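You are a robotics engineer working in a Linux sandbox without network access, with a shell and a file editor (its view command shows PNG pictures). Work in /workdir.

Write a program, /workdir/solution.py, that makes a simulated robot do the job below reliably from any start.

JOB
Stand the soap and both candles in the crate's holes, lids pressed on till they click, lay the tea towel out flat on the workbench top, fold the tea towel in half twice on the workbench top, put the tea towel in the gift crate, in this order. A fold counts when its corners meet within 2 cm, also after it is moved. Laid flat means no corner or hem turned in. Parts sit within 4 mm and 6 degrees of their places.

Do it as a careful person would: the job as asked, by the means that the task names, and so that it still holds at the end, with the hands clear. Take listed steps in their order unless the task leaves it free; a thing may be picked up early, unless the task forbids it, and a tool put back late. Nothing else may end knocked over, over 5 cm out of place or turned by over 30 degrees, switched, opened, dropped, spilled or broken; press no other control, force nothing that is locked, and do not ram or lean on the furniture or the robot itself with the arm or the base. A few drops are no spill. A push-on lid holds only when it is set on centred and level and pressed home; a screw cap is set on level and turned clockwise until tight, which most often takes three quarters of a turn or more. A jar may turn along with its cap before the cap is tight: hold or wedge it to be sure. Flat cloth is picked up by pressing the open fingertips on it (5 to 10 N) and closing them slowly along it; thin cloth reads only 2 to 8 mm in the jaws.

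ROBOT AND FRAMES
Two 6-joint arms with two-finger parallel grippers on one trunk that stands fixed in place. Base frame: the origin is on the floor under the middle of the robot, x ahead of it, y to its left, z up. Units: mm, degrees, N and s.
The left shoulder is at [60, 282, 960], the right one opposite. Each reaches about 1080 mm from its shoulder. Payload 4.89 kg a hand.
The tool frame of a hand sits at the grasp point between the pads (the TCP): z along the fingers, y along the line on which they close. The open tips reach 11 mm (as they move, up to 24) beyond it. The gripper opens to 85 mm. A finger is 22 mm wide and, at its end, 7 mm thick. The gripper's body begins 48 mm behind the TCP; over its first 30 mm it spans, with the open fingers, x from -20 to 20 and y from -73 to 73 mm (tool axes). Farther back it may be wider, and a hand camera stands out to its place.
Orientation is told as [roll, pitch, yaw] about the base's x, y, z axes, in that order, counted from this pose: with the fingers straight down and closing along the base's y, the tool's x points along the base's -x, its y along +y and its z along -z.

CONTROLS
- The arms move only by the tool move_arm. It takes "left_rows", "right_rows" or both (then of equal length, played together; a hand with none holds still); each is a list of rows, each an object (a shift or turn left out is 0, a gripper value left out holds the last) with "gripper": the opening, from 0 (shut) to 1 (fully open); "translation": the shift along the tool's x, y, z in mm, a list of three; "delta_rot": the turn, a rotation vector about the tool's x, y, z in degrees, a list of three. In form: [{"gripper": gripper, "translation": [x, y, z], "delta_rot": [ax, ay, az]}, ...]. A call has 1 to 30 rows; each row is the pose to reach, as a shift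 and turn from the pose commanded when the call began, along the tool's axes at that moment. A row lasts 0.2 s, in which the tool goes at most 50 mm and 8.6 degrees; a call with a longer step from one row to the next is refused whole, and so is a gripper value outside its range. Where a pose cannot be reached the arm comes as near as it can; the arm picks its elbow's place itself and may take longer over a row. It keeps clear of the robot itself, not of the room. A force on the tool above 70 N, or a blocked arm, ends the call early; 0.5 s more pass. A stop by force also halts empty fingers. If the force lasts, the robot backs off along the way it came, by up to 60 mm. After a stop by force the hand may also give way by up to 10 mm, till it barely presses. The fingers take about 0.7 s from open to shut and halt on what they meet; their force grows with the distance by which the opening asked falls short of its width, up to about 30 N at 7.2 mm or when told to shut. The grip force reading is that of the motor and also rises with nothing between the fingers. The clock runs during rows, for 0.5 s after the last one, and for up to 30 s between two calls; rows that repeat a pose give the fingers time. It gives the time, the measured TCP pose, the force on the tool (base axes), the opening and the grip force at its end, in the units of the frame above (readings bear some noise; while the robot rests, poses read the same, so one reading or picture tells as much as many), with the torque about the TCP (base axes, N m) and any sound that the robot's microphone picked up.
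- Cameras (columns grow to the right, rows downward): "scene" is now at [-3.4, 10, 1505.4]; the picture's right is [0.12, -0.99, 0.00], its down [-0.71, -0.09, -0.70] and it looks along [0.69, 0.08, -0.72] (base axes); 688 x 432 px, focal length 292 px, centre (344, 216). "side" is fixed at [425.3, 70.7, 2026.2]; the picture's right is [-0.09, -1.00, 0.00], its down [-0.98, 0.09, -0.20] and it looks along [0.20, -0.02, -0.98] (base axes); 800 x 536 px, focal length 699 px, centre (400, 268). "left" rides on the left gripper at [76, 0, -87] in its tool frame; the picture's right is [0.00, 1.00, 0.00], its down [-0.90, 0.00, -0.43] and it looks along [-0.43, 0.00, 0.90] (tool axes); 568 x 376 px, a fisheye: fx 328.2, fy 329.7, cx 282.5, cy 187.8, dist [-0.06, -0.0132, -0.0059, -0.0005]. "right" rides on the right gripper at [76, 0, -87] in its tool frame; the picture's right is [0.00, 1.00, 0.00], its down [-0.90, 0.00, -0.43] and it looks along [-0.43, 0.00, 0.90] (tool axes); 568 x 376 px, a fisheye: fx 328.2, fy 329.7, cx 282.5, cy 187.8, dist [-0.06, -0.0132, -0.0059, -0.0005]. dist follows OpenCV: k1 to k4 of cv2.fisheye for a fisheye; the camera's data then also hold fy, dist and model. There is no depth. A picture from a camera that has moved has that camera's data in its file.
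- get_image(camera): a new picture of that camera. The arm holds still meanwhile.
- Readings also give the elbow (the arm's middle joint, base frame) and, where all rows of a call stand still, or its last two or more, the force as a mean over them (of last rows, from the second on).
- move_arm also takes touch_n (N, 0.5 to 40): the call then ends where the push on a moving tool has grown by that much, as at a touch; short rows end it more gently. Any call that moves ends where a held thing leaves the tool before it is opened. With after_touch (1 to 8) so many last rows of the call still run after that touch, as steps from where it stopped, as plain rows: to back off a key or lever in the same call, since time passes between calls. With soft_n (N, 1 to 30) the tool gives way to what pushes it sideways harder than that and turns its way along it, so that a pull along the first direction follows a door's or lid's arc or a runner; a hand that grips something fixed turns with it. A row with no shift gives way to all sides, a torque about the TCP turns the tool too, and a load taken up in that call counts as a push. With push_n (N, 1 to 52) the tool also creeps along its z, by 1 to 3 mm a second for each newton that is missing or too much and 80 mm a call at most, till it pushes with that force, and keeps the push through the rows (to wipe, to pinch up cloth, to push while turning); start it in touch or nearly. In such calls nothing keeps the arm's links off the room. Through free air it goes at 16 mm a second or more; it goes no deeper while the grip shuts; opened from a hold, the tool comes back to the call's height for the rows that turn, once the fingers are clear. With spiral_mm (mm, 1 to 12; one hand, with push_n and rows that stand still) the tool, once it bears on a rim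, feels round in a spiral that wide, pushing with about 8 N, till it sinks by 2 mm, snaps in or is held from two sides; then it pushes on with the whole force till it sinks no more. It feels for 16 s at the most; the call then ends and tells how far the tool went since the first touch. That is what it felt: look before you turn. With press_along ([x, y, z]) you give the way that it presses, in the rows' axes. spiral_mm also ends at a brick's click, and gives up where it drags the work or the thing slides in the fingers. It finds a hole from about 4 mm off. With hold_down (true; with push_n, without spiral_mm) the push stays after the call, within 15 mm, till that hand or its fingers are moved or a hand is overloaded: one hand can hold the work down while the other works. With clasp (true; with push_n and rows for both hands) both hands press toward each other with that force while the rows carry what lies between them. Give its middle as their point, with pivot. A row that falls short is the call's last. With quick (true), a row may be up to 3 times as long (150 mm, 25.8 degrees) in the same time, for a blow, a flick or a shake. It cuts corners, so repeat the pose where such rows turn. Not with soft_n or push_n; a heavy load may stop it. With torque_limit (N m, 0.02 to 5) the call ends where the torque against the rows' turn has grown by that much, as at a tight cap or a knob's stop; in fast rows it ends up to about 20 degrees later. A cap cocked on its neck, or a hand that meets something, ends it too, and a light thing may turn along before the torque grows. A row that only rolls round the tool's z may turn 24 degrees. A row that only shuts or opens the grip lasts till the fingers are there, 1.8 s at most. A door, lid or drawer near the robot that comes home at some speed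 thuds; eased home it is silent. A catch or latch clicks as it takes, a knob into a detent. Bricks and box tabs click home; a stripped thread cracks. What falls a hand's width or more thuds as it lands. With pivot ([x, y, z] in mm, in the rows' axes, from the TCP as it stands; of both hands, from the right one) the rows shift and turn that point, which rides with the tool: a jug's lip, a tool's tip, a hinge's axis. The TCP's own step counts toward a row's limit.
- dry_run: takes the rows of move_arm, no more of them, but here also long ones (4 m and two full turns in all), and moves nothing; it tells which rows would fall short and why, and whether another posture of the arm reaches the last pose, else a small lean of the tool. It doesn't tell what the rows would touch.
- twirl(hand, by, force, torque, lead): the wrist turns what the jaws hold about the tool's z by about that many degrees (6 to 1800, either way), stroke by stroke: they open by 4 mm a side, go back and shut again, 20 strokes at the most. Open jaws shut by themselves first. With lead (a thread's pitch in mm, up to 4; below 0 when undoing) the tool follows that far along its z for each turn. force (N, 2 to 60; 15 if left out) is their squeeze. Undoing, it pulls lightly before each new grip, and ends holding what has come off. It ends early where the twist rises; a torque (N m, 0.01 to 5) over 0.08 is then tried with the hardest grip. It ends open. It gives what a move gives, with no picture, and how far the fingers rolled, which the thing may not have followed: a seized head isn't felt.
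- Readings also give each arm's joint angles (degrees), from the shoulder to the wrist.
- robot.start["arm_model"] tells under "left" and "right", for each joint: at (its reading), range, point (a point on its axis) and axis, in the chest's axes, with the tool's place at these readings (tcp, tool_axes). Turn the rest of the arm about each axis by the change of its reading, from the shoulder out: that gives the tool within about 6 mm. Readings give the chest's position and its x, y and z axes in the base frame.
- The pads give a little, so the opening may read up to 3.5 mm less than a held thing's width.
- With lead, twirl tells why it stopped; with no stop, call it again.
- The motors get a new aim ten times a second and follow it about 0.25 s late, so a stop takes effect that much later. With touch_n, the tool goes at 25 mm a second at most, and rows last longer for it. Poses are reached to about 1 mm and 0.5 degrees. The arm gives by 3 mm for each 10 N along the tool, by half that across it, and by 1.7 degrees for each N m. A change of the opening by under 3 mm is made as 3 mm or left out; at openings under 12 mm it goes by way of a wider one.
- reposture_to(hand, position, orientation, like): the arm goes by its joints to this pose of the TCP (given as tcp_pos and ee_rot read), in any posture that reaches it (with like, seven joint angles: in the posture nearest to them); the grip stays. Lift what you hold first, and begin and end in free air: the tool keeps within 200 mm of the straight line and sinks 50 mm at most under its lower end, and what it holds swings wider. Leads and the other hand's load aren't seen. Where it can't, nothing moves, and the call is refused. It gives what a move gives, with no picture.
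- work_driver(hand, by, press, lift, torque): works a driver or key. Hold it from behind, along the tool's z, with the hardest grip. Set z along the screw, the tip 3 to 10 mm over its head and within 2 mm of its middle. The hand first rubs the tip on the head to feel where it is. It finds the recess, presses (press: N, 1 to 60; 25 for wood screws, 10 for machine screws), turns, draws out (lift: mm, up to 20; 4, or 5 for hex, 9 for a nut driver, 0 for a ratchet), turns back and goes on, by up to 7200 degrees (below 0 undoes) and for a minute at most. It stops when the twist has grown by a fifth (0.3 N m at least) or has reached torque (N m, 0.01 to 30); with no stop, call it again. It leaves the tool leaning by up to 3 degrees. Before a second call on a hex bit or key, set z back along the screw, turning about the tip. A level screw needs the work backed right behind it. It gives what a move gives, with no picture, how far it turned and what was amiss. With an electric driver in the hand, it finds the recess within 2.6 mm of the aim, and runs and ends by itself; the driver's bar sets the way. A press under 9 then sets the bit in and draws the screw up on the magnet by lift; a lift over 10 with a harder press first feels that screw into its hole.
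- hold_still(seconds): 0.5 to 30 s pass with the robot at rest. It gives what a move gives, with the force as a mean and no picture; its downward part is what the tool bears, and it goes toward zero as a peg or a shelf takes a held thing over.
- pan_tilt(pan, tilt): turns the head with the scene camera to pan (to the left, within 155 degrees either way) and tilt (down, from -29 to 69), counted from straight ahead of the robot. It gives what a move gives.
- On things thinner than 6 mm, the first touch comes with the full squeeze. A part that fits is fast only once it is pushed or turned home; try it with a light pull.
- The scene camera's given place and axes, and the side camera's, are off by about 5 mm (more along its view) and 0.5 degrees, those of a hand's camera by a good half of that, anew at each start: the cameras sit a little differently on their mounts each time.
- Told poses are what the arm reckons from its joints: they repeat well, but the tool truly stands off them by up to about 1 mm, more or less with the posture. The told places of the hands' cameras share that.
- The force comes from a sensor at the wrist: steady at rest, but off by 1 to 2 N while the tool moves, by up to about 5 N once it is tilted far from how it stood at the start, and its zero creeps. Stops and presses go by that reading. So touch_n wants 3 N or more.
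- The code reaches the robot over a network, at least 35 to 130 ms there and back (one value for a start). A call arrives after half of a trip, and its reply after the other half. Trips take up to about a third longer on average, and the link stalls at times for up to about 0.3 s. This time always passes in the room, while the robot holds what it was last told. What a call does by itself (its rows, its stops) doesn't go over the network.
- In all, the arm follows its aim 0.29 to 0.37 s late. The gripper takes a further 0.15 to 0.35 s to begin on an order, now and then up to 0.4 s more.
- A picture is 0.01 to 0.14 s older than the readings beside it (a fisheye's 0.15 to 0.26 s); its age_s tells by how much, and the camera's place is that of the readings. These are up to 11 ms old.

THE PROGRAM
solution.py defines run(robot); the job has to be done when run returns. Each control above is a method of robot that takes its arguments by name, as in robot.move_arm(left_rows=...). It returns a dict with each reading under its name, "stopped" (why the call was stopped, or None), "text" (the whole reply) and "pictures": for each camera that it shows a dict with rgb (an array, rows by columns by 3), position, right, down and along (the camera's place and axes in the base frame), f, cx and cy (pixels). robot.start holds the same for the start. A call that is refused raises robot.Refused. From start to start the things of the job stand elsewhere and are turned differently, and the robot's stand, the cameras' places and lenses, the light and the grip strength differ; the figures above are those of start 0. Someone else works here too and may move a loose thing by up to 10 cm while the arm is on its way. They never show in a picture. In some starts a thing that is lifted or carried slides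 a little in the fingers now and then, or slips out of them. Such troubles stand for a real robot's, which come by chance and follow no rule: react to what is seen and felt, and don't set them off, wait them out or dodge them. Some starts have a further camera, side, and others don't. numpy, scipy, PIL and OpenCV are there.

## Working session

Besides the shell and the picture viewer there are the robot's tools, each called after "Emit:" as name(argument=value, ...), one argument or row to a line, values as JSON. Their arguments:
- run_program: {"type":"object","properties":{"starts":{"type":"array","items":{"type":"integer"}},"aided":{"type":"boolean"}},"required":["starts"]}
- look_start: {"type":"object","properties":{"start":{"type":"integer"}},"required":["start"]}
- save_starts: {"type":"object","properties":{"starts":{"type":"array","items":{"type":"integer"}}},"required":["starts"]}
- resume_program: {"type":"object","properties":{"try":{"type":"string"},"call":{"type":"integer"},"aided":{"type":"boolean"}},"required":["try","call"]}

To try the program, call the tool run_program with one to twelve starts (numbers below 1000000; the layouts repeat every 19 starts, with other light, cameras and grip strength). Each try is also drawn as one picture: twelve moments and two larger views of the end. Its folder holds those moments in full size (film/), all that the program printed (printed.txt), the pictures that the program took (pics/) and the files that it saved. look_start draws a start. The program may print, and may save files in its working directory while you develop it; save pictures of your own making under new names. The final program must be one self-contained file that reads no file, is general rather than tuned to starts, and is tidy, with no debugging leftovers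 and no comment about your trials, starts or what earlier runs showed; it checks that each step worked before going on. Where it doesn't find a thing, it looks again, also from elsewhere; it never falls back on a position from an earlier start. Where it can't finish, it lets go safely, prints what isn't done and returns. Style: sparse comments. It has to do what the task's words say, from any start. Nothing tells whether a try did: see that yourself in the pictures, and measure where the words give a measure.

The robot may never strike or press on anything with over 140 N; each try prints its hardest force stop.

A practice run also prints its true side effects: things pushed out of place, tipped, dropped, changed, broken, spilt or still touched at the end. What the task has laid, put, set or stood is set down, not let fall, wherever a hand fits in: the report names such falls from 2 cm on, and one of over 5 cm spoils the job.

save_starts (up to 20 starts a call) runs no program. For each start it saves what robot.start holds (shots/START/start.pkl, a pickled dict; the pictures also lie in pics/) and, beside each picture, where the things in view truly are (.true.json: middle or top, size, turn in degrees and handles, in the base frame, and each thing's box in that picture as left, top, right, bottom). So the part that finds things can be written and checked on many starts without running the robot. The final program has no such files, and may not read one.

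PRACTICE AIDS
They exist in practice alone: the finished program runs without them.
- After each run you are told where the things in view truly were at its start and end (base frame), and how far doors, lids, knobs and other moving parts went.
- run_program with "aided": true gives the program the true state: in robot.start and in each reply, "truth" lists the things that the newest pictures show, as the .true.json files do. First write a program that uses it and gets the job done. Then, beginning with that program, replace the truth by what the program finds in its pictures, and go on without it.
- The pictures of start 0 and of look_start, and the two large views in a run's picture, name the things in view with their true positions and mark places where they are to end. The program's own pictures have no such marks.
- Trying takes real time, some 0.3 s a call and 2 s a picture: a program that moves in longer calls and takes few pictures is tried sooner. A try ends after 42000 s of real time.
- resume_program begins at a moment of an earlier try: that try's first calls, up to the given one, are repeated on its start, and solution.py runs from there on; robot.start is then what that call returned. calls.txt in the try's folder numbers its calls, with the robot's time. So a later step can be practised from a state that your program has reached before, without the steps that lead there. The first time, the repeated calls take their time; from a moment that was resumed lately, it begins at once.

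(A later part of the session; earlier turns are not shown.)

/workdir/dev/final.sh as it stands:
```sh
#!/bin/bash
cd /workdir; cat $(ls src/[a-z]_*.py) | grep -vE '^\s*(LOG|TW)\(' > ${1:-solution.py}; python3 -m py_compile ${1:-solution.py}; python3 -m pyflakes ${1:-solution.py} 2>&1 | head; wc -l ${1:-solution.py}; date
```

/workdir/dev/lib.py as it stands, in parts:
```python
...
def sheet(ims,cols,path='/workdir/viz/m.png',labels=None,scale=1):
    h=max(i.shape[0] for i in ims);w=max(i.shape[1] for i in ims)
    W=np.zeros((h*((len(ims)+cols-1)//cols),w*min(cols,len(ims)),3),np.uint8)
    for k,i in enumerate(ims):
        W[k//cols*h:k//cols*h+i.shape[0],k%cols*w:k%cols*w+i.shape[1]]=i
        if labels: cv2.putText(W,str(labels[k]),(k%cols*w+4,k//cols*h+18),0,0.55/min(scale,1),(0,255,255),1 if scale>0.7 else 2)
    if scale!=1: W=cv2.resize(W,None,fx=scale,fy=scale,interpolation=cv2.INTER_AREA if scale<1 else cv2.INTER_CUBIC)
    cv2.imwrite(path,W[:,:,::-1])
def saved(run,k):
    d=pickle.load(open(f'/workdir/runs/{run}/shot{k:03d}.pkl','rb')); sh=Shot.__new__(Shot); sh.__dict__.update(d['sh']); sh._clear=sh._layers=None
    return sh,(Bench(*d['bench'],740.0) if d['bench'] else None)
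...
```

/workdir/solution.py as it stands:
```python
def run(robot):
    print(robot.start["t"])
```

```bash
cd /workdir; cp /tmp/solution_clean.py solution.py; for s in 125 126; do echo == $s; grep -nE "frame|creased|edge |line|slack|layers|hooked" runs/071_start$s/log.txt | awk 'length<260' | tail -32 | cut -c1-230; done
```

```text
== 125
31:198 c104 frame [88.4, 5.0] [268.4, 130.4, 196.0, 166.4] skew 103.4 stray 25.1 blunt [24.6, 10.1, 15.4, 27.6] hearts [11.7, 14.9, 16.6, 25.8]
40:227 c119 frame [123.0, 300.2] [231.7, 153.0, 307.8, 129.3] skew 1.3 stray 42.4 blunt [10.9, 15.5, 65.0, 52.9] hearts [20.5, 22.0, 24.0, 24.2]
73:470 c211 frame [46.3, 91.9] [203.6, 475.4, 150.5, 486.4] skew 23.7 stray 14.2 blunt [7.9, 6.4, 3.2, 1.9] hearts [3.2, 12.5, 17.9, inf]
92:586 c260 frame [14.2, 102.6] [327.9, 480.2, 327.9, 477.1] skew 2.0 stray 3.4 blunt [3.0, 2.1, 4.7, 2.4] hearts [3.0, 3.0, 3.2, 4.0]
93:586 c260 line 0 (180, 0) (10, 0) (28, 35, [20, -10])
96:616 c272 slack 6.8 [[-2.0, 0.3, 0.7], [1.4, -0.7, -0.9]] [2.3, 2.3]
100:640 c282 frame [13.4, 253.9] [330.4, 239.2, 329.5, 240.2] skew 2.6 stray 4.0 blunt [1.6, 3.1, 2.3, 0.4] hearts [1.0, 4.0, inf, inf]
103:658 c291 edge [0.8, -3.5] 90.1 -1.3
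104:658 c291 line 90 (0, 0) (0, 0) (0, -10, [0, 0])
106:675 c298 hooked [[2.0, -0.0, 0.0], [-3.0, -2.0, -2.0]]
109:695 c307 slack 6.4 [[0.3, -2.5, -0.6], [-1.0, 1.2, -1.0]] [2.3, 2.3]
113:716 c316 frame [143.1, 252.5] [168.7, 239.9, 160.1, 242.8] skew 2.8 stray 6.6 blunt [2.8, 7.1, 0.8, 1.4] hearts [5.8, 7.1, inf, inf]
114:716 c316 creased 39.79999923706055
117:719 c320 frame [143.8, 253.7] [166.0, 240.3, 160.1, 241.7] skew 3.8 stray 6.7 blunt [2.6, 7.8, 1.0, 2.3] hearts [5.7, 7.1, inf, inf]
122:737 c333 frame [143.6, 253.2] [167.0, 239.9, 159.2, 242.3] skew 3.1 stray 6.7 blunt [3.7, 8.1, 1.1, 1.6] hearts [6.4, 7.1, inf, inf]
166:1058 c452 frame [60.0, 89.7] [159.1, 471.8, 172.0, 483.9] skew 22.3 stray 70.0 blunt [3.9, 41.2, 55.3, 15.6] hearts [14.6, 25.0, 25.6, 26.0]
== 126
33:224 c106 frame [120.2, -3.3] [231.8, 153.9, 300.6, 120.0] skew 6.8 stray 29.2 blunt [10.4, 23.1, 39.2, 45.1] hearts [23.8, 24.0, 24.7, 27.8]
70:516 c208 frame [-7.3, 98.0] [152.8, 531.6, 185.5, 503.8] skew 14.1 stray 52.7 blunt [53.8, 0.7, 65.0, 17.6] hearts [7.8, 19.2, 25.6, 26.0]
88:622 c254 frame [13.7, 111.9] [327.2, 478.5, 328.6, 475.4] skew 4.5 stray 2.3 blunt [2.6, 2.8, 2.1, 1.9] hearts [3.2, 3.2, 4.0, 4.0]
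89:622 c254 line 1 (180, 0) (10, 0) (28, 35, [20, -10])
92:655 c266 slack 4.8 [[-1.4, 0.2, 1.4], [2.2, 1.1, 0.4]] [2.3, 2.3]
96:680 c276 frame [14.1, 256.1] [329.4, 239.6, 329.2, 239.9] skew 2.7 stray 3.4 blunt [2.1, 5.1, 2.4, 1.1] hearts [1.4, 4.0, inf, inf]
99:698 c285 edge [1.7, -3.1] 89.9 -1.1
100:698 c285 line 90 (0, 0) (0, 0) (0, -10, [0, 0])
104:731 c299 slack 7.1 [[0.0, -2.2, 0.2], [0.5, 2.6, -0.4]] [2.7, 2.7]
108:751 c308 frame [147.8, 249.0] [163.9, 238.5, 157.0, 243.1] skew 3.2 stray 3.8 blunt [2.7, 4.3, 1.1, 0.8] hearts [4.5, 4.5, inf, inf]
109:751 c308 creased 26.399999618530273
112:754 c312 frame [147.7, 250.9] [163.3, 239.2, 156.8, 241.6] skew 0.2 stray 4.2 blunt [2.1, 5.1, 1.1, 0.5] hearts [4.5, 5.0, inf, inf]
117:772 c325 frame [147.9, 250.9] [163.5, 239.2, 156.4, 240.9] skew 0.5 stray 5.2 blunt [1.9, 5.0, 1.0, 0.6] hearts [4.5, 5.0, inf, inf]
161:1124 c452 frame [16.0, 107.9] [326.7, 479.5, 325.2, 471.2] skew 4.4 stray 3.3 blunt [2.8, 1.2, 1.2, 2.4] hearts [2.2, 3.0, 5.1, 5.4]
162:1124 c452 line 1 (180, 0) (10, 0) (28, 35, [20, -10])
165:1158 c464 slack 11.2 [[-2.1, 0.3, 1.9], [2.4, 1.3, 0.1]] [2.3, 2.3]
169:1183 c474 frame [11.4, 255.7] [328.1, 240.3, 330.6, 239.0] skew 2.6 stray 3.8 blunt [2.4, 2.2, 1.9, 1.2] hearts [1.4, 5.1, inf, inf]
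172:1201 c483 edge [1.3, -3.2] 89.7 -0.4
173:1201 c483 line 90 (0, 0) (0, 10) (0, -10, [0, 10])
177:1233 c497 slack 7.8 [[-0.3, -2.5, 0.7], [0.3, 2.9, -0.2]] [2.7, 2.3]
181:1253 c506 frame [135.2, 253.2] [168.9, 238.0, 163.3, 241.2] skew 0.9 stray 3.6 blunt [3.3, 3.0, 0.3, 2.4] hearts [3.6, 7.2, inf, inf]
182:1253 c506 creased 5.599999904632568
185:1284 c518 frame [42.9, 249.7] [164.2, 238.3, 166.2, 239.4] skew 4.6 stray 2.5 blunt [0.6, 2.4, 2.0, 2.4] hearts [5.0, 8.1, inf, inf]
186:1284 c518 creased 8.199999809265137
189:1303 c527 edge [0.4, -0.8] 87.7 2.3
192:1313 c530 line 90 (0, 0) (0, 10) (28, 0, [0, 10])
196:1346 c544 layers 40.1
197:1356 c547 slack 7.6 [[0.2, -2.7, 1.3], [0.4, 3.1, -0.1]] [4.3, 5.1]
201:1381 c558 frame [147.2, 82.8] [159.4, 240.9, 163.8, 235.5] skew 1.6 stray 3.3 blunt [0.9, 3.0, 1.5, 0.8] hearts [3.6, 9.5, inf, inf]
```

```bash
cd /workdir; cat dev/folds.py; cat dev/stg.py; cat dev/lib.py | head -80
```

```text
import sys,re,glob,ast,numpy as np,itertools
def cs(l): return np.array(ast.literal_eval(l[l.index('[['):l.index(']]')+2]),float)
for d in sorted(glob.glob('/workdir/runs/%s_start*'%sys.argv[1])):
    L=open(d+'/log.txt').read().splitlines(); on=False; last=None; fr=''; seen=0
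    for i,l in enumerate(L):
        w=l.split(' ',3)+['']
        if ' TW survey' in l or ' TW packed' in l: last=l
        p=lambda a,b,n=2:(c[a]-c[b])[:n].astype(int).tolist()
        if w[2]=='frame':
            fr=re.sub(r'\.\d','',w[3][w[3].index(']')+2:]).replace(', ',',').replace('skew ','').replace('stray ','').replace('blunt ','').replace('hearts ','')
            fr=re.sub(r',\w+,\w+\]$',']',fr)
            if on and not seen:
                c=cs(last)
                print('    ',last.split()[1],last.split()[3][0],str([p(0,1),p(3,2),p(0,3)]).replace(' ',''),'top',last.split()[-1][:-2],fr)
        if w[2]=='line': seen=0
        if w[2]=='line' and not on:
            on=True; c=cs(last); print(d[-2:],w[0],w[1],w[3].replace(' ',''))
        if on and ' TW hung' in l: hung=l
        if on and ' TW shaken' in l:
            o=[]
            for x in (hung,l): c=cs(x); o.append(str([p(0,1,3),p(3,2,3)]).replace(' ',''))
            print('       hung',*o)
        if on and w[2] in('TROUBLE','over') and not seen: print('      ',w[1],w[2],w[3][:70]); seen=w[2]=='TROUBLE'
        if w[2]=='STATE': on=False
import sys,re,glob,ast,numpy as np,itertools
def cs(l): return np.array(ast.literal_eval(l[l.index('[['):l.index(']]')+2]),float)
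R={1:[],2:[],3:[]}
for d in sorted(glob.glob('/workdir/runs/06[4589]_start*')):
    L=open(d+'/log.txt').read().splitlines(); fresh=False; last=None
    for i,l in enumerate(L):
        w=l.split()
        if w[2]=='TW': c=cs(l); tag=w[3]
        if w[2]=='TW' and w[3]=='down': fresh=True
        if w[2]=='TROUBLE': fresh=False
        if w[2]=='frame' and fresh:
            b=re.findall(r'\[[^\]]*\]',l); s=np.array(eval(b[1])); bl=np.array(eval(b[2])); h=eval(b[3],{'inf':99})[1]
            sk=float(l.split('skew ')[1].split()[0]); st=float(l.split('stray ')[1].split()[0])
            D=np.sort([np.linalg.norm(p[:2]-q[:2]) for p,q in itertools.combinations(c,2)])
            k=3 if tag=='packed' else 1 if s[0]>260 else 2
            if tag=='packed': fresh=False
            R[k].append((D[1] if k==1 else D[-1],d[-11:].replace('_start',':'),w[1],s,sk,st,bl,h))
import pickle; pickle.dump(R,open('/tmp/stg.pkl','wb'))
for k in R:
    print('stage',k,len(R[k]))
    for e,d,c,s,sk,st,bl,h in sorted(R[k],key=lambda r:r[0]):
        print('%3.0f'%e,d,c,*s.round().astype(int),'k%.0f s%.0f b'%(sk,st),*bl.round().astype(int),'h%.0f'%h)
import glob,json,pickle,sys,os
sys.path.insert(0,'/workdir/dev')
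exec(''.join(open(f).read() for f in sorted(glob.glob('/workdir/src/[a-z]_*.py'))))
from room import things
LOG=lambda *a:None
def rot_of(r): return Rotation.from_euler('xyz',r,degrees=True).as_matrix()@FINGERS_DOWN
def start_shot(s,cam):
    st=pickle.load(open(f'/workdir/shots/{s}/start.pkl','rb'))
    poses={h:(np.array(st[h+'_tcp_pos']),rot_of(st[h+'_ee_rot'])) for h in HANDS}
    return Shot(st['pictures'][cam],poses,{h:st[h+'_finger_gap'] for h in HANDS},cam if cam in HANDS else None)
def true_bench(s):
    b=[t for t in things(s%19) if t['name']=='workbench top'][0]['top']
    return Bench(b[0]-229.5,b[1]-590,740.0)
def file_shot(path,gap=85):
    c=json.load(open(path.replace('.png','.json'))); c['rgb']=cv2.imread(path)[:,:,::-1].copy()
    cam=path.split('_')[-1][:-4]
    if cam not in HANDS: return Shot(c)
    A=np.column_stack([c[k] for k in('right','down','along')]); M=np.array([[0,1,0],[-.9025,0,-.4307],[-.4307,0,.9025]]).T
    R=A@M.T; p=np.array(c['position'])-R@[76,0,-87]
    return Shot(c,{cam:(p,R)},{cam:gap},cam)
def draw_cloth(cl,marks=(),ymax=760):
    v=cl.view; im=v.rgb.clip(0,255).astype(np.uint8).copy(); im[~cl.seen]//=2
    f=lambda p:tuple(int(round(t)) for t in ((np.array(p[:2])-v.low)/v.step)[::-1])
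    if cl.found:
        for p,r in zip(cl.outline[::2],cl.real[::2]): cv2.circle(im,f(p),0,(0,160,0) if r else (255,0,255))
        for c in cl.corners:
            cv2.circle(im,f(c.tip),5,(0,0,255) if c.true else (255,255,0),1)
            if c.true:
                cv2.line(im,f(c.tip),f(c.tip+c.hem*c.run),(255,0,0)); cv2.line(im,f(c.tip),f(c.tip+c.edge*c.run),(0,0,255))
    for m in marks: cv2.drawMarker(im,f(m),(0,255,255),0,8)
    return np.ascontiguousarray(im[:,:ymax][::-1,::-1])
def sheet(ims,cols,path='/workdir/viz/m.png',labels=None,scale=1):
    h=max(i.shape[0] for i in ims);w=max(i.shape[1] for i in ims)
    W=np.zeros((h*((len(ims)+cols-1)//cols),w*min(cols,len(ims)),3),np.uint8)
    for k,i in enumerate(ims):
        W[k//cols*h:k//cols*h+i.shape[0],k%cols*w:k%cols*w+i.shape[1]]=i
        if labels: cv2.putText(W,str(labels[k]),(k%cols*w+4,k//cols*h+18),0,0.55/min(scale,1),(0,255,255),1 if scale>0.7 else 2)
    if scale!=1: W=cv2.resize(W,None,fx=scale,fy=scale,interpolation=cv2.INTER_AREA if scale<1 else cv2.INTER_CUBIC)
    cv2.imwrite(path,W[:,:,::-1])
def saved(run,k):
    d=pickle.load(open(f'/workdir/runs/{run}/shot{k:03d}.pkl','rb')); sh=Shot.__new__(Shot); sh.__dict__.update(d['sh']); sh._clear=sh._layers=None
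    return sh,(Bench(*d['bench'],740.0) if d['bench'] else None)
def true_crate(s):
    c=[t for t in things(s%19) if t['name']=='gift crate' and 'centre' in t][0]; return Crate(c['centre'][:2],c['yaw'])
```

```bash
cd /workdir; sed -n 104,114p runs/071_start125/log.txt | cut -c1-220; sed -n 100,109p runs/071_start126/log.txt | cut -c1-220; sed -n 173,182p runs/071_start126/log.txt | cut -c1-220; cat > /tmp/v.py <<'E'
from lib import *
ims=[];lab=[]
for a in sys.argv[1:]:
    r,s,c=a.split(':'); sh,B=saved('%s_start%s'%(r,s),int(c))
    ims.append(cv2.resize(sh.rgb[60:320,130:440].clip(0,255).astype(np.uint8),None,fx=1.6,fy=1.6,interpolation=cv2.INTER_CUBIC)); lab.append(a)
sheet(ims,3,labels=lab)
E
PYTHONPATH=dev:$PYTHONPATH python3 /tmp/v.py 071:125:316 071:126:308 071:126:506; grep -h creased runs/07[01]_start*/log.txt | awk '{printf "%.0f ", $4}'
```

```text
658 c291 line 90 (0, 0) (0, 0) (0, -10, [0, 0])
667 c296 edges 1121 1.0
675 c298 hooked [[2.0, -0.0, 0.0], [-3.0, -2.0, -2.0]]
686 c302 TW stood [[3, 272, 46], [1, 272, 38], [295, 262, 3], [293, 256, 4]] 0.5 46.0
688 c304 TW pinch [[22, 274, 43], [18, 274, 35], [294, 260, 3], [293, 256, 4]] 0.5 43.0
695 c307 slack 6.4 [[0.3, -2.5, -0.6], [-1.0, 1.2, -1.0]] [2.3, 2.3]
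695 c308 TW hung [[126, 268, 153], [127, 268, 144], [295, 262, 3], [293, 256, 3]] 0.3 153.0
699 c310 TW down [[264, 274, 44], [265, 272, 35], [294, 260, 4], [293, 256, 5]] 0.2 44.0
716 c316 TW survey [[312, 266, 4], [296, 266, 7], [300, 262, 1], [298, 258, 2]] 0.3 22.0
716 c316 frame [143.1, 252.5] [168.7, 239.9, 160.1, 242.8] skew 2.8 stray 6.6 blunt [2.8, 7.1, 0.8, 1.4] hearts [5.8, 7.1, inf, inf]
716 c316 creased 39.79999923706055
698 c285 line 90 (0, 0) (0, 0) (0, -10, [0, 0])
707 c290 edges 1131 1.0
722 c294 TW stood [[295, 260, 1], [292, 256, 1], [6, 274, 48], [3, 272, 40]] 0.5 48.0
724 c296 TW pinch [[295, 260, 1], [292, 256, 1], [25, 272, 45], [21, 272, 37]] 0.5 45.0
731 c299 slack 7.1 [[0.0, -2.2, 0.2], [0.5, 2.6, -0.4]] [2.7, 2.7]
731 c300 TW hung [[297, 260, 1], [294, 256, 1], [124, 264, 153], [125, 266, 143]] 0.3 153.0
735 c302 TW down [[298, 260, 1], [295, 256, 1], [263, 268, 45], [263, 270, 36]] 0.2 45.0
751 c308 TW survey [[302, 260, 1], [299, 256, 1], [313, 262, 5], [299, 264, 18]] 0.2 26.0
751 c308 frame [147.8, 249.0] [163.9, 238.5, 157.0, 243.1] skew 3.2 stray 3.8 blunt [2.7, 4.3, 1.1, 0.8] hearts [4.5, 4.5, inf, inf]
751 c308 creased 26.399999618530273
1201 c483 line 90 (0, 0) (0, 10) (0, -10, [0, 10])
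1209 c488 edges 1023 0.9
1224 c492 TW stood [[9, 270, 42], [4, 272, 37], [296, 258, 5], [292, 258, 17]] 0.5 43.0
1226 c494 TW pinch [[23, 266, 39], [20, 272, 34], [296, 258, 5], [292, 258, 17]] 0.5 40.0
1233 c497 slack 7.8 [[-0.3, -2.5, 0.7], [0.3, 2.9, -0.2]] [2.7, 2.3]
1233 c498 TW hung [[126, 258, 148], [126, 264, 141], [297, 258, 5], [293, 258, 16]] 0.3 148.0
1237 c500 TW down [[263, 262, 39], [263, 268, 32], [297, 256, 4], [289, 258, 20]] 0.2 39.0
1253 c506 TW survey [[303, 256, 5], [288, 260, 9], [297, 256, 4], [295, 254, 5]] 0.2 15.0
1253 c506 frame [135.2, 253.2] [168.9, 238.0, 163.3, 241.2] skew 0.9 stray 3.6 blunt [3.3, 3.0, 0.3, 2.4] hearts [3.6, 7.2, inf, inf]
1253 c506 creased 5.599999904632568
11 6 10 8 34 12 7 10 10 11 5 16 14 16 13 14 13 14 5 40 26 6 8 13 5 14 4 16 6 8 8 16 13 Traceback (most recent call last):
  File "/tmp/v.py", line 4, in <module>
    r,s,c=a.split(':'); sh,B=saved('%s_start%s'%(r,s),int(c))
                             ~~~~~^^^^^^^^^^^^^^^^^^^^^^^^^^^
  File "/workdir/dev/lib.py", line 41, in saved
    d=pickle.load(open(f'/workdir/runs/{run}/shot{k:03d}.pkl','rb')); sh=Shot.__new__(Shot); sh.__dict__.update(d['sh']); sh._clear=sh._layers=None
                  ~~~~^^^^^^^^^^^^^^^^^^^^^^^^^^^^^^^^^^^^^^^^^^^^^
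FileNotFoundError: [Errno 2] No such file or directory: '/workdir/runs/071_start125/shot316.pkl'
```

View /workdir/viz/m.png

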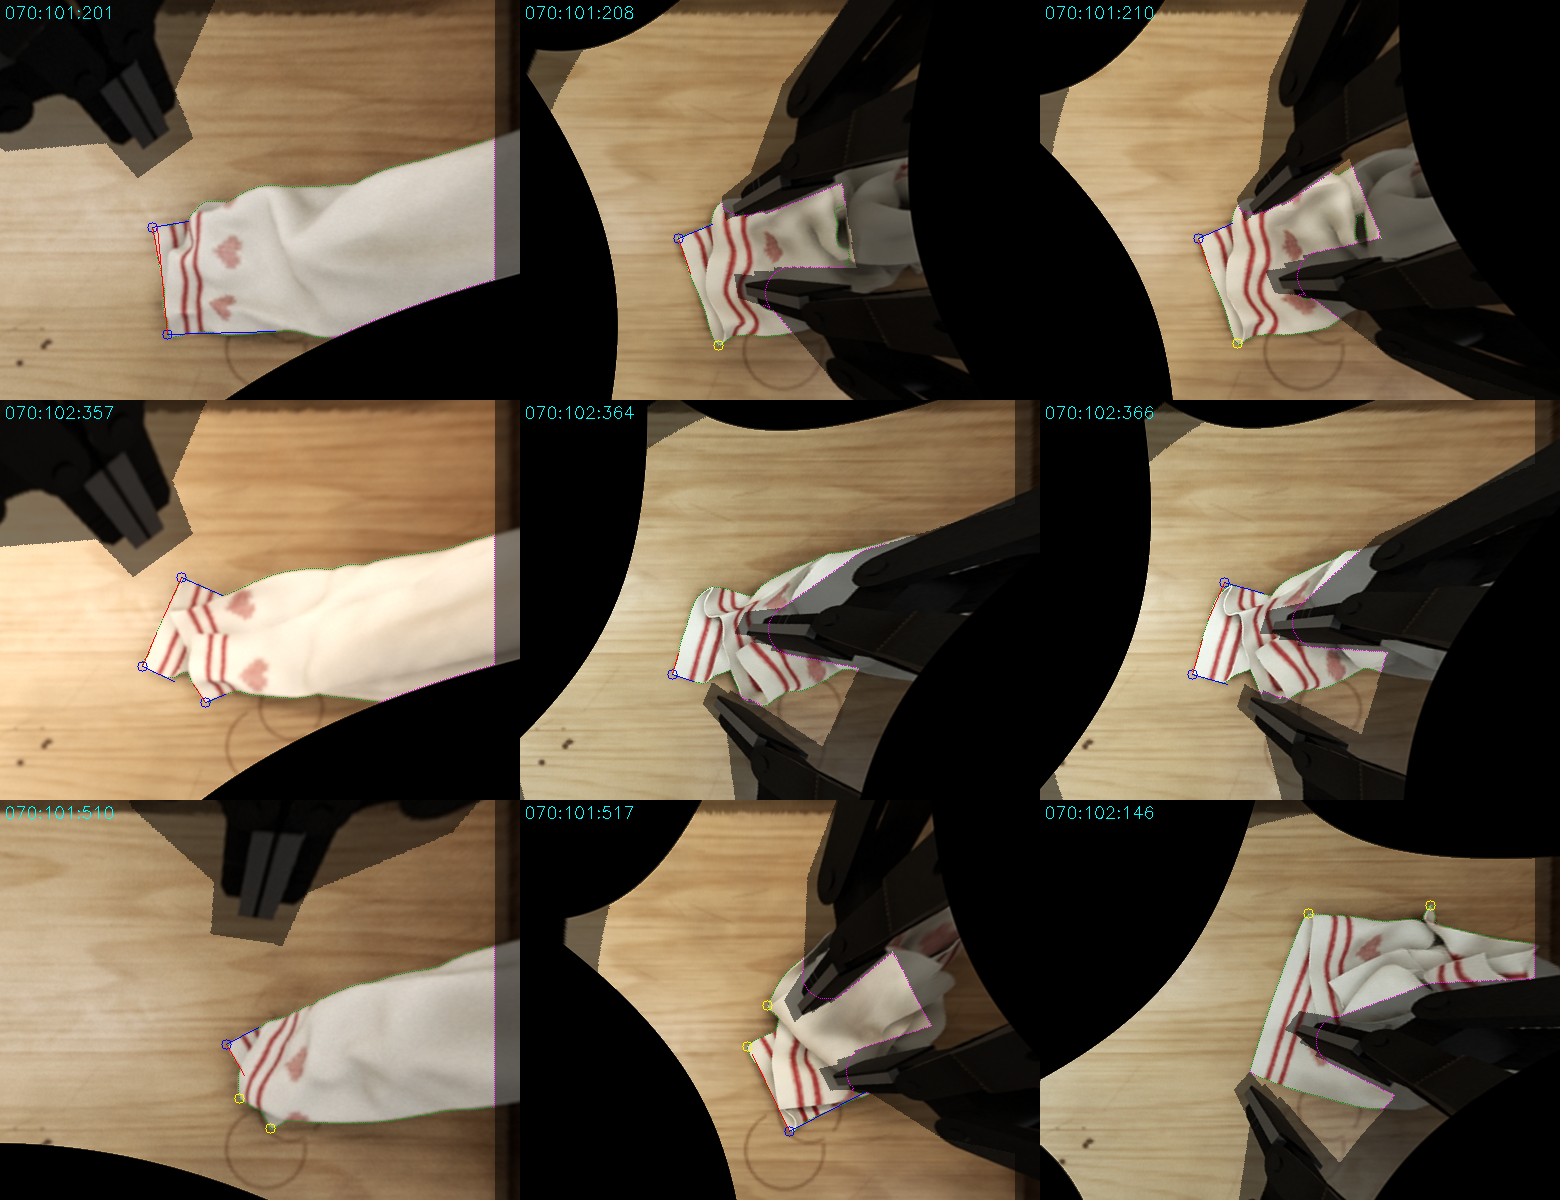

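```bash
cd /workdir; ls runs/071_start125 | grep -E "shot3[01]"; ls runs/071_start126 | grep -E "shot(30|50)"; PYTHONPATH=dev:$PYTHONPATH python3 /tmp/v.py 071:125:315 071:126:307 071:126:505
```

```text
shot315.pkl
shot319.pkl
shot307.pkl
shot505.pkl
shot508.pkl
```

View /workdir/viz/m.png

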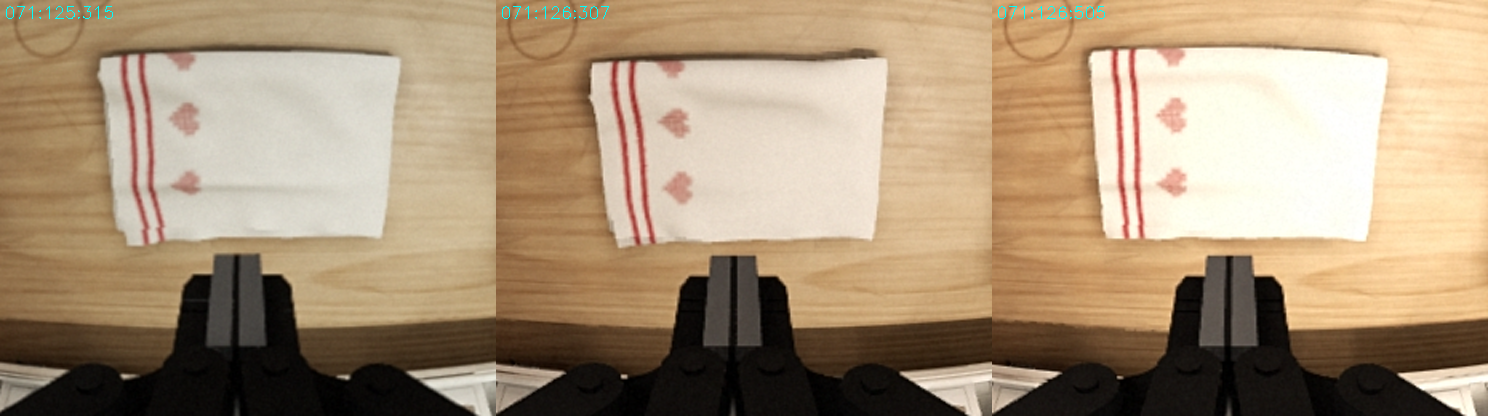

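```bash
cd /workdir; sed -i 's/^TIME_LIMIT = .*/TIME_LIMIT = 3600.0/' src/a_geom.py; bash dev/final.sh; grep -nE "LOG|TW\(|truth|pickle|open\(|keep\(" solution.py; sed -n 1,30p solution.py; cp solution.py /tmp/solution_073.py
```

```text
python3.13: No module named pyflakes
2471 solution.py
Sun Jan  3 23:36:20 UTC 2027
import contextlib
import copy
import dataclasses
import itertools
import math

import cv2
import numpy as np
from scipy import ndimage, optimize
from scipy.spatial.transform import Rotation

HANDS = ("left", "right")
SIDE = {"left": 1.0, "right": -1.0}
OTHER = {"left": "right", "right": "left"}
UP = np.array([0.0, 0.0, 1.0])
FINGERS_DOWN = np.diag([-1.0, 1.0, -1.0])
FULL_GAP = 85.0
GRIP = 20.0
BENCH_TOP = 740.0
TIME_LIMIT = 3600.0
CAMERA_AT = np.array([76.0, 0.0, -87.0])
CAMERA_AXIS = np.array([-0.4307, 0.0, 0.9025])


class Trouble(Exception):
    """A step did not work."""


def unit(v):
    v = np.asarray(v, float)
```

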